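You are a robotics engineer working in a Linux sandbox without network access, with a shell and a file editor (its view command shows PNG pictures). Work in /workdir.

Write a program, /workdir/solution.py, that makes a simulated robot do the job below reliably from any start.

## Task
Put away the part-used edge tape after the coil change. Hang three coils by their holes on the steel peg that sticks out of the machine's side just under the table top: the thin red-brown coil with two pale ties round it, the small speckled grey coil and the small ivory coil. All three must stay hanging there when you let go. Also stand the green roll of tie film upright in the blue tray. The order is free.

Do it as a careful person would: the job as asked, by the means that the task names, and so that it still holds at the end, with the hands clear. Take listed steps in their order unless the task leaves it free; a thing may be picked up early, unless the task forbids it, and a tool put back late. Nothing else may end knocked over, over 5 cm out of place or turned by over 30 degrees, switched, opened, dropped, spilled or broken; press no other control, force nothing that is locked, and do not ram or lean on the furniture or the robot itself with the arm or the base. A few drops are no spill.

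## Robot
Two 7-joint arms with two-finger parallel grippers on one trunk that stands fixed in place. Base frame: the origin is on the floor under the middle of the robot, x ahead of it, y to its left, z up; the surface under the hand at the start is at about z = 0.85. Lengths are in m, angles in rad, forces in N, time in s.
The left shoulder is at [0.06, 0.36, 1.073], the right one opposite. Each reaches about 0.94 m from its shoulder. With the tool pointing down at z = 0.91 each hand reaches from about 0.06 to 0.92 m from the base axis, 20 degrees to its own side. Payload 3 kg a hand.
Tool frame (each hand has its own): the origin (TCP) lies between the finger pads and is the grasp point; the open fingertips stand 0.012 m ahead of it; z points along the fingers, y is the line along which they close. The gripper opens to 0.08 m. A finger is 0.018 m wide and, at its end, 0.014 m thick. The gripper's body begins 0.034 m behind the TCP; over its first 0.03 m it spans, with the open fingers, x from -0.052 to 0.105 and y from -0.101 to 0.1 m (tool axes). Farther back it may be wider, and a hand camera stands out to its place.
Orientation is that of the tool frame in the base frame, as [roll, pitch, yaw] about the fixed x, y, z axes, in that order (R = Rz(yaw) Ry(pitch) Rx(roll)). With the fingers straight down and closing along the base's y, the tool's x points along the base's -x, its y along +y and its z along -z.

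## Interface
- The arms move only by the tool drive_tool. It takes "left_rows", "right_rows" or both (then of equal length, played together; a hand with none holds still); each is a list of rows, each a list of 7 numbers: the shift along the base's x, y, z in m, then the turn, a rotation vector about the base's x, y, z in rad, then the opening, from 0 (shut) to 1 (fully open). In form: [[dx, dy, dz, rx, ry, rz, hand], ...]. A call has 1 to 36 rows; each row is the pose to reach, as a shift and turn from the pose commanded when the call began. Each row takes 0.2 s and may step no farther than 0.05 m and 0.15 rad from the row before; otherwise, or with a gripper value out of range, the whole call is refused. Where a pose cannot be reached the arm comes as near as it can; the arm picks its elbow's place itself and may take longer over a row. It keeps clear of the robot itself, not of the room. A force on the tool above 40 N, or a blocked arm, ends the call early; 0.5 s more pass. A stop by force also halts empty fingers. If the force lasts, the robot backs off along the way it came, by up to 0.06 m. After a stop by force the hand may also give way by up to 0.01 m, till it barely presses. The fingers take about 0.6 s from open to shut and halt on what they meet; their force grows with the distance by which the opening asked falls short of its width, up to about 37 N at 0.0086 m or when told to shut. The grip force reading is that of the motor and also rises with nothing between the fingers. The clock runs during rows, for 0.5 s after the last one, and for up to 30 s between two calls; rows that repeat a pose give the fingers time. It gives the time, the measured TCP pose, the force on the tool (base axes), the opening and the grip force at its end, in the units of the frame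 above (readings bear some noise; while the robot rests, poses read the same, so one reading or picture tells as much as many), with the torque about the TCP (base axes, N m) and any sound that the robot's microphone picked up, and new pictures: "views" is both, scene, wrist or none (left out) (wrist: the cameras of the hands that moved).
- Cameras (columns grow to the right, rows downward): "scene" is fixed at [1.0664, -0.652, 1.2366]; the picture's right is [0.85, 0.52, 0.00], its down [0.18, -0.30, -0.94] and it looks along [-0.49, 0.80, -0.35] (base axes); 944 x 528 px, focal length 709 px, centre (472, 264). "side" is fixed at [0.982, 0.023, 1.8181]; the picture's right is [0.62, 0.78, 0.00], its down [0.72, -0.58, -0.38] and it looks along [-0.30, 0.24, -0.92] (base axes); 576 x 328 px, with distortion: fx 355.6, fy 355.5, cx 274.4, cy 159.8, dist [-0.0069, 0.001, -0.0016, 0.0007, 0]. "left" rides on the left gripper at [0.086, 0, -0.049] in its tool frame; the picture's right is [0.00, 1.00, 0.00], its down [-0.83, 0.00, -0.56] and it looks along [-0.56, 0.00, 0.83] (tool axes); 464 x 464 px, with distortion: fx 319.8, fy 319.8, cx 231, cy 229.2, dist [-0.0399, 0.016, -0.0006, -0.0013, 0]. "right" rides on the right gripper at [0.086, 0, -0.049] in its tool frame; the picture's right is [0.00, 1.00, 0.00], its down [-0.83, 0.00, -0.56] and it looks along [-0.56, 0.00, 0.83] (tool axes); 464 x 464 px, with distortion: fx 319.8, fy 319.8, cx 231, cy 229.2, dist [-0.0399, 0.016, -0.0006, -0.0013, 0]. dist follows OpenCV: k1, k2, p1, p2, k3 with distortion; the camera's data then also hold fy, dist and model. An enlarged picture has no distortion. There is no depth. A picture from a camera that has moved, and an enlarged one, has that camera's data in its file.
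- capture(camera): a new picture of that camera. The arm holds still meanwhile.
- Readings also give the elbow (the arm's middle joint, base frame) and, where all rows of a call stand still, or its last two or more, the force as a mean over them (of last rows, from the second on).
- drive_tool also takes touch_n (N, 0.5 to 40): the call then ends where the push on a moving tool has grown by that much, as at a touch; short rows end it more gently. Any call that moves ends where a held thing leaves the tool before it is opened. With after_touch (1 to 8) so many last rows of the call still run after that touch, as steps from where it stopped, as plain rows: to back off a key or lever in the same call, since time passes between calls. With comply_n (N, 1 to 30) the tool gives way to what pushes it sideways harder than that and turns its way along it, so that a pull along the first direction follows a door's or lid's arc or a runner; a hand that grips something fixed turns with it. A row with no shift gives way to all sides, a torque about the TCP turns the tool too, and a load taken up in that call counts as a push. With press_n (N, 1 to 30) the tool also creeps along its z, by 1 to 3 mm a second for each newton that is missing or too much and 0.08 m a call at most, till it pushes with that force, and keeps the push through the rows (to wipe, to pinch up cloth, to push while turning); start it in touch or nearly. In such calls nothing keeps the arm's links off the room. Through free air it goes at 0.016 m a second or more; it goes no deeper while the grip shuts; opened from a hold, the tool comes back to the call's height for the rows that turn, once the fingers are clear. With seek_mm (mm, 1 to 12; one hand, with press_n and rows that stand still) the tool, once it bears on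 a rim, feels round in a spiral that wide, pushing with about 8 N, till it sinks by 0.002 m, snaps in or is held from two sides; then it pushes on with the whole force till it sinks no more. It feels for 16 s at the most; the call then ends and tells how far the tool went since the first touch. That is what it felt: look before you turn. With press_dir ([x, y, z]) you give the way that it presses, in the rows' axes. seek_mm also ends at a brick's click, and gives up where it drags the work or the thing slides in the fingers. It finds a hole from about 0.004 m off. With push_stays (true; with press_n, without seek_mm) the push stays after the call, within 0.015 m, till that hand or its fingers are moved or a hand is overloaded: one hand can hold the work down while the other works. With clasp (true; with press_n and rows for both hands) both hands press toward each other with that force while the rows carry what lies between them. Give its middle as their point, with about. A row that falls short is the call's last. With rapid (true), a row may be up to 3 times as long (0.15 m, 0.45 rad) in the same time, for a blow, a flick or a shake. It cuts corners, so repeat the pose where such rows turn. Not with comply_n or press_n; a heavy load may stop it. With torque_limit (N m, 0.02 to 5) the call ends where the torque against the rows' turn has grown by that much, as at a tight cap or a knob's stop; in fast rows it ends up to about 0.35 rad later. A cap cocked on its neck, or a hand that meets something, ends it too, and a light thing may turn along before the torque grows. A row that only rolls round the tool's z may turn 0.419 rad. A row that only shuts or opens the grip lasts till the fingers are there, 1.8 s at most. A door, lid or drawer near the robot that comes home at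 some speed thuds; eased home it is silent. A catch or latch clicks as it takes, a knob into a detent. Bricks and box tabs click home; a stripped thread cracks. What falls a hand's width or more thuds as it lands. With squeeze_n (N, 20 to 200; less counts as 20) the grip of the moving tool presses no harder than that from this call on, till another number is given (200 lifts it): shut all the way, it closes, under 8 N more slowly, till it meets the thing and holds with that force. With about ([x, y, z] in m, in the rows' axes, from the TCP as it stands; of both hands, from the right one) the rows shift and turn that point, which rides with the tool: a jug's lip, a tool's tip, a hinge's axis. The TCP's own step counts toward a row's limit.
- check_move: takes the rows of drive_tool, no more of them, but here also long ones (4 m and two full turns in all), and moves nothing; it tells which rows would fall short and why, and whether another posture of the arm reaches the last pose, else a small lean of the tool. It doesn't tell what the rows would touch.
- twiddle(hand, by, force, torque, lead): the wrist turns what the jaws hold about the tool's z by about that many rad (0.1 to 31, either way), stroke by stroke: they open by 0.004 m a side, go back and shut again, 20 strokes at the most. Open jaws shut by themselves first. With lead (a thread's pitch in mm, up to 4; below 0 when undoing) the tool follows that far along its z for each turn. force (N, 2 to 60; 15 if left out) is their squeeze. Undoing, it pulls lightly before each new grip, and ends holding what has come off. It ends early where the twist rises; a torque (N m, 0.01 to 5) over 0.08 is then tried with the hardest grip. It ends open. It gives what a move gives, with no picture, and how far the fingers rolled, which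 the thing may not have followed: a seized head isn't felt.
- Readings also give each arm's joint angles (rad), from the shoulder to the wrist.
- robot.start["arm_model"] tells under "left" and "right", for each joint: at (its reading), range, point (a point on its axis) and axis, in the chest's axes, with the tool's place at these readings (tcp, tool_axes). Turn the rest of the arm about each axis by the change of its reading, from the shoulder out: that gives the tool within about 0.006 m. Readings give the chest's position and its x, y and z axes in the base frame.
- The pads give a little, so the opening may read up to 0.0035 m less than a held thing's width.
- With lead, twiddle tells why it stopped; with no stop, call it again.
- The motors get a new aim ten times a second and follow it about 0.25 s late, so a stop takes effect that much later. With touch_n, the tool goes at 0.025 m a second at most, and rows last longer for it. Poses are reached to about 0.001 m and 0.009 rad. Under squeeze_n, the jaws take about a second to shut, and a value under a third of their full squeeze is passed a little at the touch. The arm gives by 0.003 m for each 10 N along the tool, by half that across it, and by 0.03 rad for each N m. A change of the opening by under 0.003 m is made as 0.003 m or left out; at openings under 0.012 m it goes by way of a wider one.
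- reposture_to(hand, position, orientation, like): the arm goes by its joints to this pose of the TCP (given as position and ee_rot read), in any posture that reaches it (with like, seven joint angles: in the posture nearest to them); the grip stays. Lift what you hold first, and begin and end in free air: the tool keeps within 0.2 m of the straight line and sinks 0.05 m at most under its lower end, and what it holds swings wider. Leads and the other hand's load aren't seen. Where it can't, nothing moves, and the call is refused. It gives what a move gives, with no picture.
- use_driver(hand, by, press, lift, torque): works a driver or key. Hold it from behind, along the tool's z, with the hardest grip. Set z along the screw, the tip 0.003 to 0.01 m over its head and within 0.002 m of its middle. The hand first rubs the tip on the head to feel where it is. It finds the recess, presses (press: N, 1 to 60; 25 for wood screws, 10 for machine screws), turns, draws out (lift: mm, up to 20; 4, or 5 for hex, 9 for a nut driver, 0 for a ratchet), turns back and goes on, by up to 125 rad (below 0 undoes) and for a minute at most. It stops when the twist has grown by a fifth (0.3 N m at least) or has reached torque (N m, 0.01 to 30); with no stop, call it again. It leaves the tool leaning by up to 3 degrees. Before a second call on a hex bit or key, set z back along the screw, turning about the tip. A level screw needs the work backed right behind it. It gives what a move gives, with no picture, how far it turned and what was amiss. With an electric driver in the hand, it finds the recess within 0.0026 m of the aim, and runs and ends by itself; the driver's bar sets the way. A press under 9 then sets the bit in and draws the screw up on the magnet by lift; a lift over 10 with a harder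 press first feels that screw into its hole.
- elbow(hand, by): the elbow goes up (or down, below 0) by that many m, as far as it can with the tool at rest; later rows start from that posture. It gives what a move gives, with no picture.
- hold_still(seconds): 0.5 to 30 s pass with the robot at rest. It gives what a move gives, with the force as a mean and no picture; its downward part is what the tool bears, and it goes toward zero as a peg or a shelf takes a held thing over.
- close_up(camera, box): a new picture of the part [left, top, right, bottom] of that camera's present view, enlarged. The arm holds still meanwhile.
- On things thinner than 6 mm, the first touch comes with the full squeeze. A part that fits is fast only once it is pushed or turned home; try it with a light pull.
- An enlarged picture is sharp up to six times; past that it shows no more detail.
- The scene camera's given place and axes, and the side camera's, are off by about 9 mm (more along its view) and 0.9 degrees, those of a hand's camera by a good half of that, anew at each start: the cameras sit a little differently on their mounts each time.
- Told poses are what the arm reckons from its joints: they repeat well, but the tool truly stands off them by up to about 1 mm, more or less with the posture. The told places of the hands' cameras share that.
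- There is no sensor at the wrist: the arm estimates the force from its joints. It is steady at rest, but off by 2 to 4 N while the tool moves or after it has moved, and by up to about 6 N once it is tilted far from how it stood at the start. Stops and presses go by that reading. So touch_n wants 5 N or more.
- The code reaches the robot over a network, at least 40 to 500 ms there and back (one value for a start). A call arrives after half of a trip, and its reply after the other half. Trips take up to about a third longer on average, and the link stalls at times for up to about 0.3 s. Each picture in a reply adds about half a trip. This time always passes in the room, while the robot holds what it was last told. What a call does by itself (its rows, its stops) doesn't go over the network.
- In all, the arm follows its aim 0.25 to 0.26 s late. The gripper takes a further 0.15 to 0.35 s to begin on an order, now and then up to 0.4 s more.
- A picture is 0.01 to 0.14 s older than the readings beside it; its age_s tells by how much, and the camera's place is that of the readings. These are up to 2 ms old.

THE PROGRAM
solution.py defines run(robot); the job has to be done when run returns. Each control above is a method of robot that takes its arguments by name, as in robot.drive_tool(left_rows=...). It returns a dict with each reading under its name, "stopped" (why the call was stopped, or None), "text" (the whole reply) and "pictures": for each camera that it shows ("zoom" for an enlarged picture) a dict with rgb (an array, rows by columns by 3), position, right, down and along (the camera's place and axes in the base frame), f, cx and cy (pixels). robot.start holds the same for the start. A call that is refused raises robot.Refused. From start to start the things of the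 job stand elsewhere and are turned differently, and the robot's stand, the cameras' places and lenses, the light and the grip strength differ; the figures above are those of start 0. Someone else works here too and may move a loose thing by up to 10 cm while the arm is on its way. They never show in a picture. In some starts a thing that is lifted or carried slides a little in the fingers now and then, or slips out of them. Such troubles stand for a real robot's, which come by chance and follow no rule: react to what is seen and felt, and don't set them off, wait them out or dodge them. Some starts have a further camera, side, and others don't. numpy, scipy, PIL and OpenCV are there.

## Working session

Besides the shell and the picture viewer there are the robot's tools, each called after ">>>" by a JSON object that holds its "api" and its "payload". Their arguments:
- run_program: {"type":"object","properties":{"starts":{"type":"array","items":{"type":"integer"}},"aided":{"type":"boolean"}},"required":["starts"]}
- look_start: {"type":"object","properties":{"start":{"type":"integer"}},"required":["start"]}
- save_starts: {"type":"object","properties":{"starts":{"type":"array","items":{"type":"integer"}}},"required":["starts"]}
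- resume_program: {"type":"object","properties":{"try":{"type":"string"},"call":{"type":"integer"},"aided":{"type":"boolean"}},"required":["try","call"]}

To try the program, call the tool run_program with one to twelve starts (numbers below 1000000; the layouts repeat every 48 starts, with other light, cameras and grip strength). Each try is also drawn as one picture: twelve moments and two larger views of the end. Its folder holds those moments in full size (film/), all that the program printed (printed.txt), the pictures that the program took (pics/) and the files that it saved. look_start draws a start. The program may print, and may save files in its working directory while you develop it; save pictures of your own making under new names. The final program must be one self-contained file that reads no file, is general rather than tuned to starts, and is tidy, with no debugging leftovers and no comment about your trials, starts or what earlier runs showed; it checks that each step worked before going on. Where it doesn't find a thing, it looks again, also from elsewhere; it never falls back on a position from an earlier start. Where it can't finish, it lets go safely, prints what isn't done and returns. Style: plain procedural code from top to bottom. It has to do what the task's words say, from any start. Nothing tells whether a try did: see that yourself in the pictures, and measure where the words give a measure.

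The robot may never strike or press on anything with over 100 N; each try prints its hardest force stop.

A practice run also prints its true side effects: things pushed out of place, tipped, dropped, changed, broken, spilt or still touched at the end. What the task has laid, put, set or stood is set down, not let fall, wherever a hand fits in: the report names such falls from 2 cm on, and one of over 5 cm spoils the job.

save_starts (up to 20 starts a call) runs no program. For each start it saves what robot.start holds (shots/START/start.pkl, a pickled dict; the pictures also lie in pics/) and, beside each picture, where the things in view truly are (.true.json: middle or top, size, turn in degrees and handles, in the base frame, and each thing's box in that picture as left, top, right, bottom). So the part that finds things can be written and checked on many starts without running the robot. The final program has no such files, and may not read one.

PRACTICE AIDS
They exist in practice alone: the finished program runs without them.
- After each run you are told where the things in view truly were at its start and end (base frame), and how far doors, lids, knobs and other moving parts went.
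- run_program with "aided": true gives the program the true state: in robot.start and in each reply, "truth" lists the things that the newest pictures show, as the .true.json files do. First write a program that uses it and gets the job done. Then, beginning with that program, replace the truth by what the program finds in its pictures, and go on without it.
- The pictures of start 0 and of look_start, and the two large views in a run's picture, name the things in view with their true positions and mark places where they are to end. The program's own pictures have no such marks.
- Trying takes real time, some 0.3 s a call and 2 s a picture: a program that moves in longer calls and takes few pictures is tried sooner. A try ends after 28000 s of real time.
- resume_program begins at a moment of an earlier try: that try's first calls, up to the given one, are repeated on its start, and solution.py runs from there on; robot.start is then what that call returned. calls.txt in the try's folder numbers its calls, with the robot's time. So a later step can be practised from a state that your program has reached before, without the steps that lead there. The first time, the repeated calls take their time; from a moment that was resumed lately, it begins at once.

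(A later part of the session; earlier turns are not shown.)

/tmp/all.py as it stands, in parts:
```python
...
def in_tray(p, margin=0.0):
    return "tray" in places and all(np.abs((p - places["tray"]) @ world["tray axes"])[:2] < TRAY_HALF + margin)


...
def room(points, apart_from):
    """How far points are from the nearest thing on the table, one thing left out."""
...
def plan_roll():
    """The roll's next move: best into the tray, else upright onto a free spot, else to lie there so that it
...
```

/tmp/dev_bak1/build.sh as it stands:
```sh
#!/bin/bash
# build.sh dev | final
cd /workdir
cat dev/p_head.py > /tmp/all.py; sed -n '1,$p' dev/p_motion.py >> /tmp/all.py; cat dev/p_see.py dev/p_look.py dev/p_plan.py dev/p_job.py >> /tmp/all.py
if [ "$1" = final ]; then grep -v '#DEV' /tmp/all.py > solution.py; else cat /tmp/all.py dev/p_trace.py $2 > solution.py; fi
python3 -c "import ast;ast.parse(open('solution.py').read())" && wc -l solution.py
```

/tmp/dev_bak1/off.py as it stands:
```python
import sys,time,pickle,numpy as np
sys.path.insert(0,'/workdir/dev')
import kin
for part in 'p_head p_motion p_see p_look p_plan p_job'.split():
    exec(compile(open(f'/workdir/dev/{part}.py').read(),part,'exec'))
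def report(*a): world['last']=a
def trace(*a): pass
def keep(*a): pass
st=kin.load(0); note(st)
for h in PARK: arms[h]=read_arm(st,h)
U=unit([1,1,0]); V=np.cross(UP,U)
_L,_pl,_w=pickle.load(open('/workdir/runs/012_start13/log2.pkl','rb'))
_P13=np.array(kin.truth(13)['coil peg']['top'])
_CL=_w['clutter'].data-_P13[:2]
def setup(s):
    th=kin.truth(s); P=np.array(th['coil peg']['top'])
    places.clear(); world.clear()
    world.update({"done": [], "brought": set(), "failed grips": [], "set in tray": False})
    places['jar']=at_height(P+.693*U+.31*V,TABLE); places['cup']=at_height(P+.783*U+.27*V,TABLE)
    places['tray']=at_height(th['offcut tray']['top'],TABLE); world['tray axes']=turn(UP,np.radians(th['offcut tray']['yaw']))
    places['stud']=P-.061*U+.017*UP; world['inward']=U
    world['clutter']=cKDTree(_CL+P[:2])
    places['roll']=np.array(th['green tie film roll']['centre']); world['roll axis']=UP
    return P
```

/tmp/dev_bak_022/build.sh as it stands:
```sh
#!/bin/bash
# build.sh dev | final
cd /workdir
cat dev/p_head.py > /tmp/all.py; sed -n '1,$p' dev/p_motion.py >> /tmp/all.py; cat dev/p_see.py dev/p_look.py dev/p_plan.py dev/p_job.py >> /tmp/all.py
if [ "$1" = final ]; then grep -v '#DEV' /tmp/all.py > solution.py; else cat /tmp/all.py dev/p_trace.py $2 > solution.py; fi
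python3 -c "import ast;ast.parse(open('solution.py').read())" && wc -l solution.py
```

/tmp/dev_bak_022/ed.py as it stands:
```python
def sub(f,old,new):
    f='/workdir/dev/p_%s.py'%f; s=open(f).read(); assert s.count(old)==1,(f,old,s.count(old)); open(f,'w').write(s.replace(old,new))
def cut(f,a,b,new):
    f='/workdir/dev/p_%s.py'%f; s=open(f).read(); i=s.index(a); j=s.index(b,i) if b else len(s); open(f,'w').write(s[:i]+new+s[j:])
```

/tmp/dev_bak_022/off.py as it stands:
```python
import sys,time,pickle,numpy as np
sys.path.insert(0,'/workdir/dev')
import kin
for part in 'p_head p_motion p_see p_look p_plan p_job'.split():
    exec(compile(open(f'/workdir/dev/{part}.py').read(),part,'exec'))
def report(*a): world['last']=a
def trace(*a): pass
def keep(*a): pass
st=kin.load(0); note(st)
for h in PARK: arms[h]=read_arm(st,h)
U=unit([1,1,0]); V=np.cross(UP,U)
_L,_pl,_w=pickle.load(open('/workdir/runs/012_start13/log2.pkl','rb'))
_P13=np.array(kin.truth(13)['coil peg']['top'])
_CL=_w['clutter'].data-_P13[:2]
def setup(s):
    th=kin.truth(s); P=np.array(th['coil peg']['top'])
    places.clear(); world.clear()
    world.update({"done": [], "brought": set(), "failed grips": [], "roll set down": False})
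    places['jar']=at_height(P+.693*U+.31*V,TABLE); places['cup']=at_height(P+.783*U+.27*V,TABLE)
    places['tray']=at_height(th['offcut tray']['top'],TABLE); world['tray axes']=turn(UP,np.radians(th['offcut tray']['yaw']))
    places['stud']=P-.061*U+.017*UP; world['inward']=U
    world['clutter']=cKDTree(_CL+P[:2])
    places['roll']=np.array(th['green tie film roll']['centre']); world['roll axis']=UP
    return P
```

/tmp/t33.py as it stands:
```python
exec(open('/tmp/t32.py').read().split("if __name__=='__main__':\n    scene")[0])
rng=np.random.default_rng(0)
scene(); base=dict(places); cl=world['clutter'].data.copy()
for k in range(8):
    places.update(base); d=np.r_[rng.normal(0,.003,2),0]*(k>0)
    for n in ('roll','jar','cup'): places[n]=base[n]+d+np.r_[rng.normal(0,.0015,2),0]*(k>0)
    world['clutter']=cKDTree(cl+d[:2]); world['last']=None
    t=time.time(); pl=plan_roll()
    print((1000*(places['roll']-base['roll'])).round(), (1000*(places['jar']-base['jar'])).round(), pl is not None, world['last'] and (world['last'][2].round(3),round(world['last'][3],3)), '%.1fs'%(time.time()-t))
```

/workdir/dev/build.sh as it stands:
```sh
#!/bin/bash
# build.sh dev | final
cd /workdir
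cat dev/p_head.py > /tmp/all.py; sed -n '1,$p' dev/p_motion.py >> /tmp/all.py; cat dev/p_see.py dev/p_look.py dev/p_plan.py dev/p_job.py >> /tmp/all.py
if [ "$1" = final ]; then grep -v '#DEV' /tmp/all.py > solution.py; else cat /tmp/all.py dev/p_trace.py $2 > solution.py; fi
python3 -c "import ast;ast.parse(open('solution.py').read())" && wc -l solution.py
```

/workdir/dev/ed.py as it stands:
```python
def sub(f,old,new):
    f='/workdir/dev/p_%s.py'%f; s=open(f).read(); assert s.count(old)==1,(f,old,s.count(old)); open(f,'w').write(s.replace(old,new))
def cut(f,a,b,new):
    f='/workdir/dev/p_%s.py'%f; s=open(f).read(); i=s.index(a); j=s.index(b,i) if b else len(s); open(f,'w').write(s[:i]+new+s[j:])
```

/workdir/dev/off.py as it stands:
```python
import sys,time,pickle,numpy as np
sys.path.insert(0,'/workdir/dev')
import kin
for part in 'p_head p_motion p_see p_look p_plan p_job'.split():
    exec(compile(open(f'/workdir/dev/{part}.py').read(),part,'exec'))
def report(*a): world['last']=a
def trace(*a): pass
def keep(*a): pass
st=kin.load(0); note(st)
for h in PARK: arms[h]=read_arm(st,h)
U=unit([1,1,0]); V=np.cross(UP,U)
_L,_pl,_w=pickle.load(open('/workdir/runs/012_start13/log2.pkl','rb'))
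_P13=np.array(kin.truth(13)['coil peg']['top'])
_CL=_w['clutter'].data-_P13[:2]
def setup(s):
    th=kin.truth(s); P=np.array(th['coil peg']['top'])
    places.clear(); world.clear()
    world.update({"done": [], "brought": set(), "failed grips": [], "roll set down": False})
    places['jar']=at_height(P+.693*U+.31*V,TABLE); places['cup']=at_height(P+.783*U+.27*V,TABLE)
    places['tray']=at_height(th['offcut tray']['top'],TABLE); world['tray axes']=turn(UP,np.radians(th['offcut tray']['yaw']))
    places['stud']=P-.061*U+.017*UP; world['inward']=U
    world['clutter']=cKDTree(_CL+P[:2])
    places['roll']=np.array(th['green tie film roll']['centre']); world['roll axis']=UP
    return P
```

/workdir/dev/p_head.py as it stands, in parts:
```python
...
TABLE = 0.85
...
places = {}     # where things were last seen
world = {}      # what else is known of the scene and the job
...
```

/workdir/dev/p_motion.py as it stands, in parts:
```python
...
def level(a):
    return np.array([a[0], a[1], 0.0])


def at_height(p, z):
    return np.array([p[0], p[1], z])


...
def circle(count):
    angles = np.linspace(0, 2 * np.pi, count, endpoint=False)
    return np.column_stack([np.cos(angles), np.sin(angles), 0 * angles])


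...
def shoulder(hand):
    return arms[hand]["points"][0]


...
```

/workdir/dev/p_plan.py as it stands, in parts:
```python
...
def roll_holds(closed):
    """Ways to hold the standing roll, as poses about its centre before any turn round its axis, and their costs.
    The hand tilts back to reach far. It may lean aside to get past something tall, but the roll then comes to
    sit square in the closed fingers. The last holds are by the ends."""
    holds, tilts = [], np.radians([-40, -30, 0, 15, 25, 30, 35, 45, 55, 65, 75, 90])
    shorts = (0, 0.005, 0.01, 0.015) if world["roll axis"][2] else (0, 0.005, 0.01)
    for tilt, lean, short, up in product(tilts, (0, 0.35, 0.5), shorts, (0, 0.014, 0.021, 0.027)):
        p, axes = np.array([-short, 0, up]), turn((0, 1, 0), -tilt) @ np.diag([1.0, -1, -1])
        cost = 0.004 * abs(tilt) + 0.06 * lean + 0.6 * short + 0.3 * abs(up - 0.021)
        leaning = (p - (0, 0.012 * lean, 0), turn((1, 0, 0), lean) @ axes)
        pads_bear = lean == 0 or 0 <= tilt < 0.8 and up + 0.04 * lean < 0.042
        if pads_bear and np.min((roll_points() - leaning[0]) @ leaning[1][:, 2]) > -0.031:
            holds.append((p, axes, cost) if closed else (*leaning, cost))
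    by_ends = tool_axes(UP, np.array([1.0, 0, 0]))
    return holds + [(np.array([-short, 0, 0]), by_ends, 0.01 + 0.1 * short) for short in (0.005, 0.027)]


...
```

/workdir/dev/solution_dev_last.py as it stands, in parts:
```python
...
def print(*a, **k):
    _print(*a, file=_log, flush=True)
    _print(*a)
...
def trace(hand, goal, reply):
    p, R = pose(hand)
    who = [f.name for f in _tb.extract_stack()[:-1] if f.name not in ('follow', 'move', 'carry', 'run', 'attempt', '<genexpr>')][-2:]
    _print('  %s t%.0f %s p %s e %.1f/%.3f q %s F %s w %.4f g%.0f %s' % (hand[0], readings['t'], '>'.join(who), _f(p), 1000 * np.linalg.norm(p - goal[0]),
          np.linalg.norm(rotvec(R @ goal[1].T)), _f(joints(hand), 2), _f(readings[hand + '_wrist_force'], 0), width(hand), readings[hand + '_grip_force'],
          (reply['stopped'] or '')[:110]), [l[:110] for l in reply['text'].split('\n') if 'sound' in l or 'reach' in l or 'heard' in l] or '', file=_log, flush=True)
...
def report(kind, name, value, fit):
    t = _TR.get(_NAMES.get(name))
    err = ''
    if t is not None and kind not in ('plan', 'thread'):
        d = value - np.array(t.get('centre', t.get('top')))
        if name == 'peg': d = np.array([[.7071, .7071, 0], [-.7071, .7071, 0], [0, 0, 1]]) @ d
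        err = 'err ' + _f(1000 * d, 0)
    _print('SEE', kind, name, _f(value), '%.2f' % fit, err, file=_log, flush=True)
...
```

```bash
cd /workdir; grep -B60 -m2 "^setback" runs/035_start95/trace.txt | tail -34 | grep -v "^PIC\|SEE tray\|SEE roll\|SEE core" | sed -E 's/ q [-0-9. ]+ F/ F/' | cut -c1-200; python3 - <<'EOF'
import glob,re
# every loss of a coil from either hand: place, time since the grip, grip force
n=0
for f in sorted(glob.glob('/workdir/runs/02[1-6]*/trace.txt')+glob.glob('/workdir/runs/03[035]*/trace.txt')):
    L=open(f).read().split('\n'); t0=None
    for i,l in enumerate(L):
        m=re.match(r'  (.) t(\d+) (\S+) p (\S+) (\S+) (\S+) .* w (\S+) g(\d+)',l)
        if m and m[3] in('take>set_fingers','seat_grip>set_fingers'): t0=int(m[2]); g=m[8]
        if m: last=m
        if m and m[3]=='hang_coil>carry_to': n+=1
        if l.startswith('setback in hang_coil') and 'slipped' in l and last[3] not in('carry_across>carry_to','take_coil>carry'):
            print(f.split('/')[-2],l[21:26],last[3],'dt',int(last[2])-t0,'g',g,last[4],last[5],last[6], 'FLOOR' if 'not done' in open(f).read() else '')
print(n,'carries beyond the edge')
EOF
```

```text
  r t60 look>travel p 0.529 -0.318 0.900 e 0.5/0.004 F 0 -0 -1 w 0.0800 g0  
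  r t62 look>travel p 0.556 -0.330 0.900 e 0.6/0.004 F -1 -1 0 w 0.0800 g0  
SEE stud peg 0.535 -0.313 0.773 0.46 err -60 1 16
  r t65 locate_peg>rise p 0.556 -0.330 1.060 e 0.9/0.002 F 1 -2 1 w 0.0800 g0  
  r t68 look>travel p 0.688 -0.228 1.072 e 0.3/0.003 F -0 -1 -1 w 0.0800 g0  
SEE coil grey 0.784 -0.207 0.868 0.47 err -0 0 9
  r t72 approach>travel p 0.701 -0.225 1.060 e 0.7/0.003 F -1 -1 -0 w 0.0800 g0  
  r t73 take_coil>approach p 0.700 -0.224 0.934 e 0.6/0.003 F -1 -2 0 w 0.0520 g0  
SEE coil grey 0.784 -0.208 0.868 0.50 err 0 -1 9
  r t78 take>feel p 0.702 -0.226 0.864 e 0.7/0.003 F -0 -0 1 w 0.0520 g0  
  r t79 take>set_fingers p 0.702 -0.226 0.864 e 0.6/0.002 F -1 -0 1 w 0.0176 g41  
  r t80 carry_across>carry_to p 0.702 -0.227 0.907 e 1.9/0.003 F 0 -0 0 w 0.0000 g32 stopped in row 4 (right hand): the held thing left the tool; the commanded pose is now the measured one 
setback in hang_coil grey: it slipped
  r t81 recover>set_fingers p 0.702 -0.227 0.907 e 0.2/0.000 F 0 -0 0 w 0.0000 g32  
  r t83 recover>set_fingers p 0.702 -0.227 0.907 e 0.1/0.000 F 0 -0 0 w 0.0520 g0  
  r t84 recover>rise p 0.702 -0.227 1.060 e 0.4/0.003 F -0 -0 -0 w 0.0520 g0  
  r t87 look>travel p 0.686 -0.228 1.071 e 0.5/0.003 F -1 -1 0 w 0.0520 g0  
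  r t88 look>set_fingers p 0.686 -0.228 1.071 e 0.7/0.003 F -1 -1 -0 w 0.0800 g0  
SEE coil grey 0.783 -0.207 0.868 0.47 err -1 0 9
  r t92 approach>travel p 0.700 -0.225 1.060 e 0.5/0.004 F -0 -1 1 w 0.0800 g0  
  r t94 take_coil>approach p 0.700 -0.224 0.934 e 0.2/0.002 F 0 -1 0 w 0.0520 g0  
SEE coil grey 0.784 -0.208 0.868 0.49 err -0 -1 9
  r t98 take>feel p 0.701 -0.226 0.864 e 0.4/0.003 F -0 -0 1 w 0.0520 g0  
  r t100 take>set_fingers p 0.701 -0.226 0.864 e 0.4/0.002 F -1 -0 1 w 0.0176 g41  
  r t102 carry_across>carry_to p 0.701 -0.226 0.909 e 0.4/0.002 F -0 -1 -2 w 0.0176 g41  
  r t104 carry_across>carry_to p 0.656 -0.262 0.908 e 0.6/0.005 F 0 0 -2 w 0.0176 g41  
  r t106 hang_coil>carry_to p 0.548 -0.370 0.969 e 85.2/0.002 F -1 -1 -1 w 0.0000 g32 stopped in row 7 (right hand): the held thing left the tool; the commanded pose is now the measured one ['heard: t
setback in hang_coil grey: it slipped
022_start53 grey: hang_coil>carry_to dt 4 g 29 0.574 -0.067 0.956 FLOOR
022_start62 grey: hang_coil>carry_to dt 5 g 34 0.607 -0.241 0.936 
023_start76 grey: hang_coil>carry_to dt 5 g 30 0.467 -0.079 0.949 
025_start116 red:  hang_coil>carry_to dt 9 g 20 0.423 -0.427 0.999 FLOOR
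026_start116 red:  hang_coil>thread dt 11 g 21 0.418 -0.435 0.981 FLOOR
030_start99 grey: hang_coil>thread dt 12 g 21 0.475 -0.259 0.797 FLOOR
033_start95 grey: lower>carry_by_feel dt 24 g 41 0.605 -0.363 0.683 FLOOR
035_start95 grey: hang_coil>carry_to dt 6 g 41 0.548 -0.370 0.969 FLOOR
269 carries beyond the edge
```

```bash
cd /workdir; cat > /tmp/t35.py <<'EOF'
exec(open('/workdir/dev/off.py').read())
part=int(sys.argv[1]); rng=np.random.default_rng(part)
for s in range(part,48,2):
    try: P=setup(s)
    except KeyError as e: print(s,'no truth',e); continue
    t=time.time(); pl=plan_roll(); r=np.linalg.norm(level(places['roll']-shoulder('left')))
    if pl is None or world['last'][3]>.02: print('as is',s,'r %.3f'%r,'NONE' if pl is None else (world['last'][2].round(3),round(world['last'][3],3)),'%.1fs'%(time.time()-t),flush=True)
res=[]
for k in range(50):
    s=rng.integers(48)
    try: P=setup(s)
    except KeyError: continue
    c0=places['roll'].copy()
    for _ in range(100):
        a=rng.uniform(0,6.28); c=c0+rng.uniform(.05,.1)*np.array([np.cos(a),np.sin(a),0])
        pts=at_height(c,TABLE+.01)+.03*circle(12)
        if room(pts,'roll').min()>.01 and not in_tray(c) and (c-P)@V<.38 and (c-P)@U<.76: break
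    places['roll']=c; t=time.time(); pl=plan_roll()
    r=np.linalg.norm(level(c-shoulder('left')))
    if pl is None or world['last'][3]>.035: print(s,'r %.3f u %.3f v %.3f'%(r,(c-P)@U,(c-P)@V),'NONE' if pl is None else 'cost %.3f'%world['last'][3],'%.1fs'%(time.time()-t),flush=True)
    res.append((r,pl is not None))
res=np.array(res); print('ok',res[:,1].mean(),'max r ok',res[res[:,1]>0,0].max())
EOF
(OMP_NUM_THREADS=1 python3 /tmp/t35.py 0 > /tmp/o0.txt 2>&1 &  OMP_NUM_THREADS=1 python3 /tmp/t35.py 1 > /tmp/o1.txt 2>&1; wait); cat /tmp/o0.txt /tmp/o1.txt
```

```text
32 r 0.893 u 0.723 v 0.217 NONE 7.7s
34 r 0.977 u 0.666 v 0.105 NONE 5.5s
17 r 0.952 u 0.572 v -0.041 NONE 7.3s
44 r 0.885 u 0.712 v 0.216 cost 0.080 6.2s
9 r 0.947 u 0.722 v 0.179 NONE 6.8s
ok 0.92 max r ok 0.9378610274855322
as is 13 r 0.904 (array([ 0.   , -0.006,  0.021, 37.311,  0.065,  3.   ,  0.017,  0.016,  8.   ,  0.   ,  1.   ]), np.float64(0.034)) 3.7s
as is 47 r 0.898 (array([ 0.   , -0.006,  0.021, 44.038,  0.065,  3.   ,  0.028,  0.016, 40.   ,  0.   ,  1.   ]), np.float64(0.045)) 6.0s
47 r 0.954 u 0.733 v 0.117 NONE 6.1s
32 r 0.979 u 0.743 v 0.099 NONE 6.4s
14 r 0.971 u 0.572 v -0.043 NONE 6.1s
6 r 0.943 u 0.736 v 0.164 cost 0.057 5.4s
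32 r 0.972 u 0.741 v 0.109 NONE 7.0s
ok 0.92 max r ok 0.9434321708885477
```

```bash
cd /workdir; cat > /tmp/e.py <<'EOF'
exec(open('/workdir/dev/ed.py').read())
sub('plan','0.06 * lean + 0.6 * short','0.1 * lean ** 1.5 + 0.6 * short')
EOF
python3 /tmp/e.py; python3 /tmp/t33.py | cut -c1-150 | head -4; python3 - <<'EOF'
import glob,re,numpy as np
for f in sorted(glob.glob('/workdir/runs/02[3-6]*/trace.txt')+glob.glob('/workdir/runs/03[035]*/trace.txt')):
    L=open(f).read().split('\n')
    for i,l in enumerate(L):
        if l.startswith('setback in hang_coil') and 'grip failed' in l:
            n=l.split()[3][:-1]; k='SEE coil '+n
            a=[x for x in L[:i] if x.startswith(k)][-1].split()[3:5]; b=[x for x in L[i:] if x.startswith(k)][0].split()[3:5]
            print(f.split('/')[-2],n,'shift %.0f mm'%(1000*np.linalg.norm(np.array(a,float)-np.array(b,float))),end='; ')
EOF
```

```text
[0. 0. 0.] [0. 0. 0.] True (array([ 0.   , -0.006,  0.021, 44.038,  0.065,  3.   ,  0.03 ,  0.019, 59.   ,  0.   ,  1.   ]), np.float64(0.051)) 5.6s
[-3. -4.  0.] [-6. -4.  0.] True (array([-0.005, -0.006,  0.021, 37.311,  0.065,  3.   ,  0.028,  0.02 , 95.   ,  0.   ,  1.   ]), np.float64(0.05)) 5
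[-1.  1.  0.] [-2.  1.  0.] True (array([-0.005, -0.006,  0.021, 37.311,  0.065,  3.   ,  0.028,  0.02 , 69.   ,  0.   ,  1.   ]), np.float64(0.049)) 
[ 2. -1.  0.] [2. 1. 0.] True (array([-0.005, -0.006,  0.021, 40.535,  0.065,  3.   ,  0.029,  0.02 , 64.   ,  0.   ,  1.   ]), np.float64(0.05)) 5.3s
023_start53 grey shift 69 mm; 023_start97 grey shift 89 mm; 025_start105 grey shift 81 mm; 025_start115 red shift 84 mm; 026_start126 red shift 68 mm; 026_start127 grey shift 80 mm; 026_start128 grey shift 45 mm; 026_start19 grey shift 67 mm; 026_start60 grey shift 58 mm; 030_start104 red shift 32 mm; 030_start19 grey shift 66 mm; 030_start78 ivory shift 93 mm; 033_start95 red shift 97 mm; 
```

```bash
cd /workdir; dev/build.sh dev >/dev/null; cp solution.py dev/solution_dev_last.py; dev/build.sh final; awk 'length>120 {print FILENAME": "FNR}' solution.py; grep -c "truth\|DEV\|pickle\|open(\|report(" solution.py; md5sum solution.py
```

```text
1397 solution.py
0
42953f2f652c4185282e54cab6d7e325  solution.py
```

>>> {"api": "run_program", "payload": {"starts": [144,145,146,147,148,149,150,151,152,153,157,239]}}

```text
start 144: the program ran to its end; ended at 387 s after 164 calls; force stops 0; side effects: none; picture: runs/036_start144/film.png
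truly, at the start (base frame, m): red-brown tape coil middle [0.527, 0.228, 0.861], turned 130.0 degrees; coil peg top [0.578, -0.059, 0.757], turned -45.0 degrees; small grey tape coil middle [0.774, -0.013, 0.859], turned -23.0 degrees; small ivory tape coil middle [0.816, 0.308, 0.866], turned 122.0 degrees; green tie film roll middle [0.913, 0.489, 0.886], turned -65.0 degrees; offcut tray top [0.742, 0.571, 0.854], turned 130.0 degrees
truly, at the end (base frame, m): red-brown tape coil middle [0.582, -0.054, 0.658], turned 156.0 degrees; coil peg top [0.578, -0.059, 0.757], turned -45.0 degrees; small grey tape coil middle [0.603, -0.033, 0.679], turned 127.0 degrees; small ivory tape coil middle [0.56, -0.076, 0.693], turned 142.0 degrees; green tie film roll middle [0.741, 0.57, 0.891], turned -64.0 degrees; offcut tray top [0.742, 0.571, 0.854], turned 130.0 degrees
truly, parts that move: orange tape tip turns from -60 (shut) to 60 (open) degrees: -0 at the start, -0 to -0 on the way, -0 at the end; edge cleaner spray bottle trigger turns from 0 (shut) to 20 (open) degrees: -0 at the start, -0 to -0 on the way, -0 at the end
setback in hang_coil grey: it is no longer where it was

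start 145: the program ran to its end; ended at 433 s after 180 calls; force stops 0; side effects: none; picture: runs/036_start145/film.png
truly, at the start (base frame, m): red-brown tape coil middle [0.552, 0.028, 0.861], turned -135.0 degrees; coil peg top [0.578, -0.271, 0.757], turned -45.0 degrees; small grey tape coil middle [0.702, -0.191, 0.859], turned 141.0 degrees; small ivory tape coil middle [0.841, 0.094, 0.866], turned 157.0 degrees; green tie film roll middle [0.93, 0.336, 0.886], turned -7.0 degrees; offcut tray top [0.717, 0.334, 0.854], turned 62.0 degrees; blue offcut tray middle [0.717, 0.334, 0.872], turned 62.0 degrees; tape offcut middle [0.705, 0.341, 0.854], turned 62.0 degrees; tape offcut middle [0.749, 0.314, 0.854], turned 62.0 degrees; tape offcut middle [0.732, 0.336, 0.854], turned 62.0 degrees; tape offcut middle [0.688, 0.363, 0.854], turned 62.0 degrees; lid middle [0.848, 0.439, 0.974], turned 135.0 degrees; glue pellet jar middle [0.848, 0.439, 0.914], turned 135.0 degrees; hard felt pad middle [0.933, -0.099, 0.862], turned -55.0 degrees
truly, at the end (base frame, m): red-brown tape coil middle [0.583, -0.265, 0.658], turned -44.0 degrees; coil peg top [0.578, -0.271, 0.757], turned -45.0 degrees; small grey tape coil middle [0.609, -0.24, 0.678], turned -52.0 degrees; small ivory tape coil middle [0.56, -0.288, 0.693], turned -73.0 degrees; green tie film roll middle [0.718, 0.336, 0.891], turned -8.0 degrees; offcut tray top [0.717, 0.334, 0.854], turned 62.0 degrees
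setback in hang_coil grey: the grip failed

start 146: the program ran to its end; ended at 444 s after 172 calls; force stops 0; side effects: none; picture: runs/036_start146/film.png
truly, at the start (base frame, m): red-brown tape coil middle [0.463, 0.322, 0.861], turned -152.0 degrees; coil peg top [0.507, 0.012, 0.757], turned -45.0 degrees; small grey tape coil middle [0.682, 0.112, 0.859], turned -64.0 degrees; small ivory tape coil middle [0.812, 0.354, 0.866], turned 36.0 degrees; green tie film roll middle [0.863, 0.562, 0.886], turned 12.0 degrees; offcut tray top [0.612, 0.565, 0.854], turned 37.0 degrees; blue offcut tray middle [0.612, 0.565, 0.872], turned 37.0 degrees; tape offcut middle [0.604, 0.577, 0.854], turned 37.0 degrees; tape offcut middle [0.598, 0.604, 0.854], turned 37.0 degrees; tape offcut middle [0.632, 0.533, 0.854], turned 37.0 degrees; tape offcut middle [0.627, 0.56, 0.854], turned 37.0 degrees; part label middle [0.905, -0.042, 0.868], turned -135.0 degrees; oak drawer panel middle [0.905, -0.042, 0.859], turned -135.0 degrees
truly, at the end (base frame, m): red-brown tape coil middle [0.512, 0.016, 0.658], turned -48.0 degrees; coil peg top [0.507, 0.012, 0.757], turned -45.0 degrees; small grey tape coil middle [0.531, 0.036, 0.679], turned -24.0 degrees; small ivory tape coil middle [0.489, -0.006, 0.693], turned 132.0 degrees; green tie film roll middle [0.611, 0.565, 0.891], turned -3.0 degrees; offcut tray top [0.612, 0.565, 0.854], turned 37.0 degrees; tape offcut middle [0.598, 0.604, 0.854], turned 37.0 degrees; tape offcut middle [0.604, 0.577, 0.854], turned 37.0 degrees; blue offcut tray middle [0.612, 0.565, 0.872], turned 37.0 degrees; tape offcut middle [0.627, 0.56, 0.854], turned 37.0 degrees
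truly, parts that move: orange tape tip turns from -60 (shut) to 60 (open) degrees: -0 at the start, -0 to -0 on the way, -0 at the end; edge cleaner spray bottle trigger turns from 0 (shut) to 20 (open) degrees: -0 at the start, -0 to -0 on the way, -0 at the end
setback in hang_coil red: the grip failed

start 147: the program ran to its end; ended at 350 s after 157 calls; force stops 0; side effects: none; picture: runs/036_start147/film.png
truly, at the start (base frame, m): red-brown tape coil middle [0.525, 0.197, 0.861], turned 57.0 degrees; coil peg top [0.578, -0.129, 0.757], turned -45.0 degrees; small grey tape coil middle [0.721, -0.019, 0.859], turned -25.0 degrees; small ivory tape coil middle [0.847, 0.256, 0.866], turned -37.0 degrees; green tie film roll middle [0.92, 0.502, 0.886], turned -154.0 degrees; offcut tray top [0.696, 0.441, 0.854], turned -15.0 degrees; tape offcut middle [0.683, 0.406, 0.854], turned -15.0 degrees; blue offcut tray middle [0.696, 0.441, 0.872], turned -15.0 degrees; tape offcut middle [0.701, 0.427, 0.854], turned -15.0 degrees; tape offcut middle [0.7, 0.455, 0.854], turned -15.0 degrees; tape offcut middle [0.718, 0.476, 0.854], turned -15.0 degrees
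truly, at the end (base frame, m): red-brown tape coil middle [0.582, -0.125, 0.658], turned 135.0 degrees; coil peg top [0.578, -0.129, 0.757], turned -45.0 degrees; small grey tape coil middle [0.607, -0.1, 0.678], turned 126.0 degrees; small ivory tape coil middle [0.559, -0.148, 0.693], turned -39.0 degrees; green tie film roll middle [0.695, 0.44, 0.891], turned -140.0 degrees; offcut tray top [0.696, 0.441, 0.854], turned -15.0 degrees
truly, parts that move: edge cleaner spray bottle trigger turns from 0 (shut) to 20 (open) degrees: -0 at the start, -0 to -0 on the way, -0 at the end

start 148: the program ran to its end; ended at 413 s after 154 calls; force stops 0; side effects: none; picture: runs/036_start148/film.png
truly, at the start (base frame, m): red-brown tape coil middle [0.552, 0.17, 0.861], turned -135.0 degrees; coil peg top [0.578, -0.129, 0.757], turned -45.0 degrees; small grey tape coil middle [0.738, -0.046, 0.859], turned 34.0 degrees; small ivory tape coil middle [0.856, 0.219, 0.866], turned -135.0 degrees; green tie film roll middle [0.911, 0.393, 0.886], turned 115.0 degrees; offcut tray top [0.742, 0.473, 0.854], turned 117.0 degrees; tape offcut middle [0.701, 0.467, 0.854], turned 117.0 degrees; tape offcut middle [0.729, 0.468, 0.854], turned 117.0 degrees; blue offcut tray middle [0.742, 0.473, 0.872], turned 117.0 degrees; tape offcut middle [0.749, 0.487, 0.854], turned 117.0 degrees; tape offcut middle [0.777, 0.488, 0.854], turned 117.0 degrees; lid middle [0.848, 0.58, 0.974], turned 135.0 degrees; hard felt pad middle [0.933, 0.043, 0.862], turned -55.0 degrees
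truly, at the end (base frame, m): red-brown tape coil middle [0.582, -0.125, 0.658], turned -46.0 degrees; coil peg top [0.578, -0.129, 0.757], turned -45.0 degrees; small grey tape coil middle [0.602, -0.105, 0.679], turned 136.0 degrees; small ivory tape coil middle [0.559, -0.148, 0.693], turned -46.0 degrees; green tie film roll middle [0.741, 0.474, 0.891], turned 115.0 degrees; offcut tray top [0.742, 0.473, 0.854], turned 117.0 degrees
truly, parts that move: edge cleaner spray bottle trigger turns from 0 (shut) to 20 (open) degrees: -0 at the start, -0 to -0 on the way, -0 at the end

start 149: the program ran to its end; ended at 369 s after 161 calls; force stops 0; side effects: none; picture: runs/036_start149/film.png
truly, at the start (base frame, m): red-brown tape coil middle [0.551, 0.311, 0.861], turned -135.0 degrees; coil peg top [0.578, 0.012, 0.757], turned -45.0 degrees; small grey tape coil middle [0.705, 0.11, 0.859], turned -129.0 degrees; small ivory tape coil middle [0.864, 0.403, 0.866], turned 172.0 degrees; green tie film roll middle [0.799, 0.621, 0.886], turned -168.0 degrees; offcut tray top [0.679, 0.562, 0.854], turned 139.0 degrees; tape offcut middle [0.644, 0.541, 0.854], turned 139.0 degrees; tape offcut middle [0.67, 0.552, 0.854], turned 139.0 degrees; blue offcut tray middle [0.679, 0.562, 0.872], turned 139.0 degrees; tape offcut middle [0.681, 0.578, 0.854], turned 139.0 degrees; tape offcut middle [0.706, 0.589, 0.854], turned 139.0 degrees
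truly, at the end (base frame, m): red-brown tape coil middle [0.582, 0.017, 0.658], turned -46.0 degrees; coil peg top [0.578, 0.012, 0.757], turned -45.0 degrees; small grey tape coil middle [0.602, 0.036, 0.679], turned -44.0 degrees; small ivory tape coil middle [0.561, -0.005, 0.693], turned 163.0 degrees; green tie film roll middle [0.678, 0.562, 0.891], turned -168.0 degrees; offcut tray top [0.679, 0.562, 0.854], turned 139.0 degrees
truly, parts that move: orange tape tip turns from -60 (shut) to 60 (open) degrees: -0 at the start, -0 to -0 on the way, -0 at the end; edge cleaner spray bottle trigger turns from 0 (shut) to 20 (open) degrees: -0 at the start, -0 to -0 on the way, -0 at the end
setback in hang_coil grey: the grip failed

start 150: the program ran to its end; ended at 354 s after 164 calls; force stops 0; side effects: none; picture: runs/036_start150/film.png
truly, at the start (base frame, m): red-brown tape coil middle [0.501, 0.321, 0.861], turned 47.0 degrees; coil peg top [0.542, 0.047, 0.757], turned -45.0 degrees; small grey tape coil middle [0.692, 0.122, 0.859], turned -111.0 degrees; small ivory tape coil middle [0.785, 0.416, 0.866], turned 49.0 degrees; green tie film roll middle [0.904, 0.639, 0.886], turned -99.0 degrees; offcut tray top [0.706, 0.611, 0.854], turned 68.0 degrees
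truly, at the end (base frame, m): red-brown tape coil middle [0.548, 0.053, 0.658], turned 134.0 degrees; coil peg top [0.542, 0.047, 0.757], turned -45.0 degrees; small grey tape coil middle [0.567, 0.072, 0.679], turned -42.0 degrees; small ivory tape coil middle [0.524, 0.029, 0.693], turned 132.0 degrees; green tie film roll middle [0.706, 0.609, 0.891], turned -145.0 degrees; offcut tray top [0.706, 0.611, 0.854], turned 68.0 degrees
truly, parts that move: orange tape tip turns from -60 (shut) to 60 (open) degrees: -0 at the start, -0 to -0 on the way, -0 at the end; edge cleaner spray bottle trigger turns from 0 (shut) to 20 (open) degrees: -0 at the start, -0 to -0 on the way, -0 at the end
setback in hang_coil ivory: it is no longer where it was

start 151: the program ran to its end; ended at 400 s after 180 calls; force stops 0; side effects: none; picture: runs/036_start151/film.png
truly, at the start (base frame, m): red-brown tape coil middle [0.563, 0.366, 0.861], turned 54.0 degrees; coil peg top [0.613, 0.047, 0.757], turned -45.0 degrees; small grey tape coil middle [0.821, 0.138, 0.859], turned 145.0 degrees; small ivory tape coil middle [0.891, 0.396, 0.866], turned -135.0 degrees; green tie film roll middle [0.823, 0.665, 0.886], turned -49.0 degrees; offcut tray top [0.703, 0.61, 0.854], turned -46.0 degrees; tape offcut middle [0.674, 0.585, 0.854], turned -46.0 degrees; tape offcut middle [0.7, 0.594, 0.854], turned -46.0 degrees; blue offcut tray middle [0.703, 0.61, 0.872], turned -46.0 degrees; tape offcut middle [0.713, 0.619, 0.854], turned -46.0 degrees; tape offcut middle [0.74, 0.628, 0.854], turned -46.0 degrees
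truly, at the end (base frame, m): red-brown tape coil middle [0.618, 0.052, 0.658], turned 134.0 degrees; coil peg top [0.613, 0.047, 0.757], turned -45.0 degrees; small grey tape coil middle [0.639, 0.073, 0.679], turned -53.0 degrees; small ivory tape coil middle [0.596, 0.03, 0.693], turned -46.0 degrees; green tie film roll middle [0.702, 0.609, 0.891], turned -34.0 degrees; offcut tray top [0.703, 0.61, 0.854], turned -46.0 degrees
truly, parts that move: orange tape tip turns from -60 (shut) to 60 (open) degrees: -0 at the start, -0 to -0 on the way, -0 at the end
setback in hang_coil grey: it is no longer where it was

start 152: the program ran to its end; ended at 365 s after 151 calls; force stops 0; side effects: none; picture: runs/036_start152/film.png
truly, at the start (base frame, m): red-brown tape coil middle [0.552, 0.24, 0.861], turned -135.0 degrees; coil peg top [0.578, -0.059, 0.757], turned -45.0 degrees; small grey tape coil middle [0.809, 0.02, 0.859], turned 143.0 degrees; small ivory tape coil middle [0.878, 0.273, 0.866], turned 131.0 degrees; green tie film roll middle [0.906, 0.552, 0.886], turned -38.0 degrees; offcut tray top [0.694, 0.516, 0.854], turned 136.0 degrees; tape offcut middle [0.658, 0.497, 0.854], turned 136.0 degrees; tape offcut middle [0.684, 0.507, 0.854], turned 136.0 degrees; blue offcut tray middle [0.694, 0.516, 0.872], turned 136.0 degrees; tape offcut middle [0.697, 0.532, 0.854], turned 136.0 degrees; tape offcut middle [0.723, 0.542, 0.854], turned 136.0 degrees
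truly, at the end (base frame, m): red-brown tape coil middle [0.583, -0.054, 0.658], turned -46.0 degrees; coil peg top [0.578, -0.059, 0.757], turned -45.0 degrees; small grey tape coil middle [0.602, -0.034, 0.678], turned -55.0 degrees; small ivory tape coil middle [0.559, -0.077, 0.693], turned 150.0 degrees; green tie film roll middle [0.695, 0.516, 0.891], turned -38.0 degrees; offcut tray top [0.694, 0.516, 0.854], turned 136.0 degrees
truly, parts that move: loose tape end turns from -60 (shut) to 60 (open) degrees: -0 at the start, -0 to -0 on the way, -0 at the end; edge cleaner spray bottle trigger turns from 0 (shut) to 20 (open) degrees: -0 at the start, -0 to -0 on the way, -0 at the end

start 153: the program ran to its end; ended at 436 s after 169 calls; force stops 0; side effects: none; picture: runs/036_start153/film.png
truly, at the start (base frame, m): red-brown tape coil middle [0.503, 0.368, 0.861], turned -48.0 degrees; coil peg top [0.578, 0.012, 0.757], turned -45.0 degrees; small grey tape coil middle [0.747, 0.081, 0.859], turned 16.0 degrees; small ivory tape coil middle [0.834, 0.396, 0.866], turned 40.0 degrees; green tie film roll middle [0.878, 0.596, 0.886], turned 18.0 degrees; offcut tray top [0.677, 0.556, 0.854], turned 41.0 degrees; blue offcut tray middle [0.677, 0.556, 0.872], turned 41.0 degrees; tape offcut middle [0.668, 0.568, 0.854], turned 41.0 degrees; tape offcut middle [0.699, 0.526, 0.854], turned 41.0 degrees; tape offcut middle [0.692, 0.553, 0.854], turned 41.0 degrees; tape offcut middle [0.661, 0.595, 0.854], turned 41.0 degrees
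truly, at the end (base frame, m): red-brown tape coil middle [0.582, 0.016, 0.659], turned -24.0 degrees; coil peg top [0.578, 0.012, 0.757], turned -45.0 degrees; small grey tape coil middle [0.608, 0.042, 0.678], turned 134.0 degrees; small ivory tape coil middle [0.561, -0.003, 0.692], turned 133.0 degrees; green tie film roll middle [0.676, 0.557, 0.891], turned 63.0 degrees; offcut tray top [0.677, 0.556, 0.854], turned 41.0 degrees
truly, parts that move: orange tape tip turns from -60 (shut) to 60 (open) degrees: -0 at the start, -0 to -0 on the way, -0 at the end; edge cleaner spray bottle trigger turns from 0 (shut) to 20 (open) degrees: -0 at the start, -0 to -0 on the way, -0 at the end
setback in hang_coil grey: it is no longer where it was

start 157: the program ran to its end; ended at 392 s after 167 calls; force stops 0; side effects: none; picture: runs/036_start157/film.png
truly, at the start (base frame, m): red-brown tape coil middle [0.52, 0.128, 0.861], turned -118.0 degrees; coil peg top [0.578, -0.2, 0.757], turned -45.0 degrees; small grey tape coil middle [0.745, -0.107, 0.859], turned 119.0 degrees; small ivory tape coil middle [0.854, 0.181, 0.866], turned 135.0 degrees; green tie film roll middle [0.961, 0.435, 0.886], turned 91.0 degrees; offcut tray top [0.733, 0.388, 0.854], turned 154.0 degrees; tape offcut middle [0.705, 0.359, 0.854], turned 154.0 degrees; tape offcut middle [0.726, 0.376, 0.854], turned 154.0 degrees; blue offcut tray middle [0.733, 0.388, 0.872], turned 154.0 degrees; tape offcut middle [0.731, 0.404, 0.854], turned 154.0 degrees; tape offcut middle [0.752, 0.421, 0.854], turned 154.0 degrees; lid middle [0.848, 0.509, 0.974], turned 135.0 degrees; glue pellet jar middle [0.848, 0.509, 0.914], turned 135.0 degrees
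truly, at the end (base frame, m): red-brown tape coil middle [0.582, -0.196, 0.659], turned -45.0 degrees; coil peg top [0.578, -0.2, 0.757], turned -45.0 degrees; small grey tape coil middle [0.603, -0.175, 0.679], turned -68.0 degrees; small ivory tape coil middle [0.56, -0.218, 0.693], turned 141.0 degrees; green tie film roll middle [0.732, 0.39, 0.891], turned 82.0 degrees; offcut tray top [0.733, 0.388, 0.854], turned 154.0 degrees
truly, parts that move: edge cleaner spray bottle trigger turns from 0 (shut) to 20 (open) degrees: -0 at the start, -0 to -0 on the way, -0 at the end

start 239: the program ran to its end; ended at 495 s after 220 calls; force stops 0; side effects: none; picture: runs/036_start239/film.png
truly, at the start (base frame, m): red-brown tape coil middle [0.552, 0.028, 0.861], turned -135.0 degrees; coil peg top [0.578, -0.271, 0.757], turned -45.0 degrees; small grey tape coil middle [0.784, -0.207, 0.859], turned 113.0 degrees; small ivory tape coil middle [0.858, 0.108, 0.866], turned -51.0 degrees; green tie film roll middle [0.958, 0.374, 0.886], turned -45.0 degrees; offcut tray top [0.682, 0.245, 0.854], turned -155.0 degrees; tape offcut middle [0.669, 0.253, 0.854], turned -155.0 degrees; blue offcut tray middle [0.682, 0.245, 0.872], turned -155.0 degrees; tape offcut middle [0.669, 0.281, 0.854], turned -155.0 degrees; tape offcut middle [0.687, 0.232, 0.854], turned -155.0 degrees; tape offcut middle [0.687, 0.205, 0.854], turned -155.0 degrees; lid middle [0.848, 0.439, 0.974], turned 135.0 degrees
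truly, at the end (base frame, m): red-brown tape coil middle [0.588, -0.261, 0.658], turned -45.0 degrees; coil peg top [0.578, -0.271, 0.757], turned -45.0 degrees; small grey tape coil middle [0.607, -0.242, 0.678], turned -72.0 degrees; small ivory tape coil middle [0.56, -0.289, 0.693], turned -42.0 degrees; green tie film roll middle [0.681, 0.246, 0.891], turned -69.0 degrees; offcut tray top [0.682, 0.245, 0.854], turned -155.0 degrees
truly, parts that move: edge cleaner spray bottle trigger turns from 0 (shut) to 20 (open) degrees: -0 at the start, -0 to -0 on the way, -0 at the end
setback in hang_coil grey: it slipped
setback in hang_coil ivory: it slipped
setback in stand_roll roll: it slipped
setback in stand_roll roll: it slipped
```

```bash
cd /workdir && md5sum solution.py && wc -l solution.py && ls runs | tail -30 && ls runs/036_start239 && cat runs/036_start239/printed.txt | tail -40
```

```text
42953f2f652c4185282e54cab6d7e325  solution.py
1397 solution.py
031_start38
031_start39
031_start40
031_start41
031_start42
031_start43
031_start44
031_start45
031_start46
031_start47
033_start143
033_start47
033_start95
034_start47
035_start143
035_start191
035_start47
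035_start95
036_start144
036_start145
036_start146
036_start147
036_start148
036_start149
036_start150
036_start151
036_start152
036_start153
036_start157
036_start239
calls.txt
film
film.png
pics
printed.txt
solution.py
setback in hang_coil grey: it slipped
setback in hang_coil ivory: it slipped
setback in stand_roll roll: it slipped
setback in stand_roll roll: it slipped
```

View /workdir/runs/036_start239/film.png

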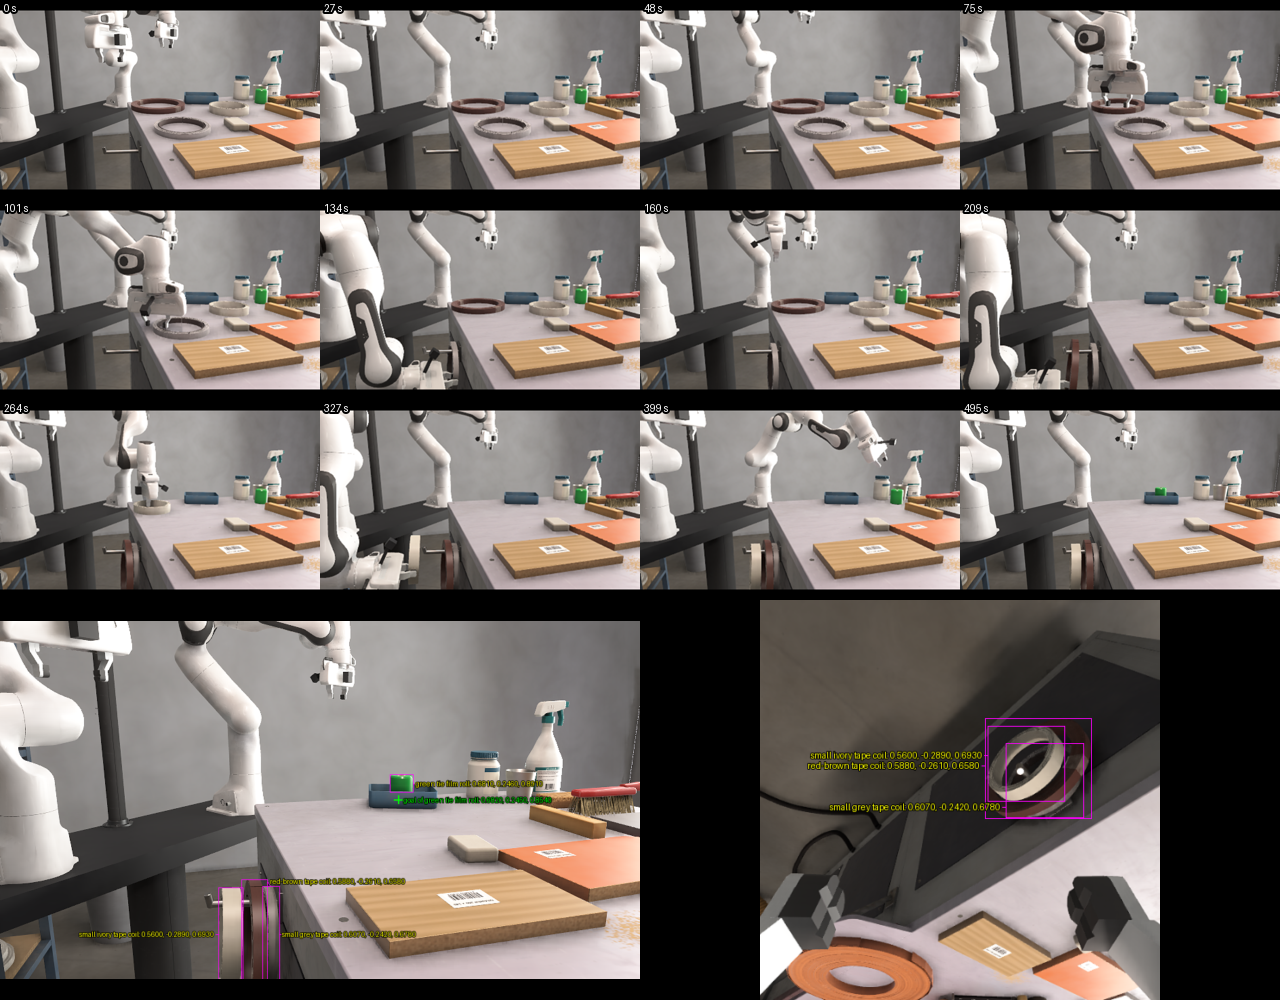

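```bash
cd /workdir && for d in runs/036_*; do echo "== $d $(md5sum < $d/solution.py | cut -c1-8)"; cat $d/printed.txt; done; grep -nE "truth|open\(|pickle|imwrite|\.save\(" solution.py
```

```text
== runs/036_start144 42953f2f
setback in hang_coil grey: it is no longer where it was
== runs/036_start145 42953f2f
setback in hang_coil grey: the grip failed
== runs/036_start146 42953f2f
setback in hang_coil red: the grip failed
== runs/036_start147 42953f2f
== runs/036_start148 42953f2f
== runs/036_start149 42953f2f
setback in hang_coil grey: the grip failed
== runs/036_start150 42953f2f
setback in hang_coil ivory: it is no longer where it was
== runs/036_start151 42953f2f
setback in hang_coil grey: it is no longer where it was
== runs/036_start152 42953f2f
== runs/036_start153 42953f2f
setback in hang_coil grey: it is no longer where it was
== runs/036_start157 42953f2f
== runs/036_start239 42953f2f
setback in hang_coil grey: it slipped
setback in hang_coil ivory: it slipped
setback in stand_roll roll: it slipped
setback in stand_roll roll: it slipped
```

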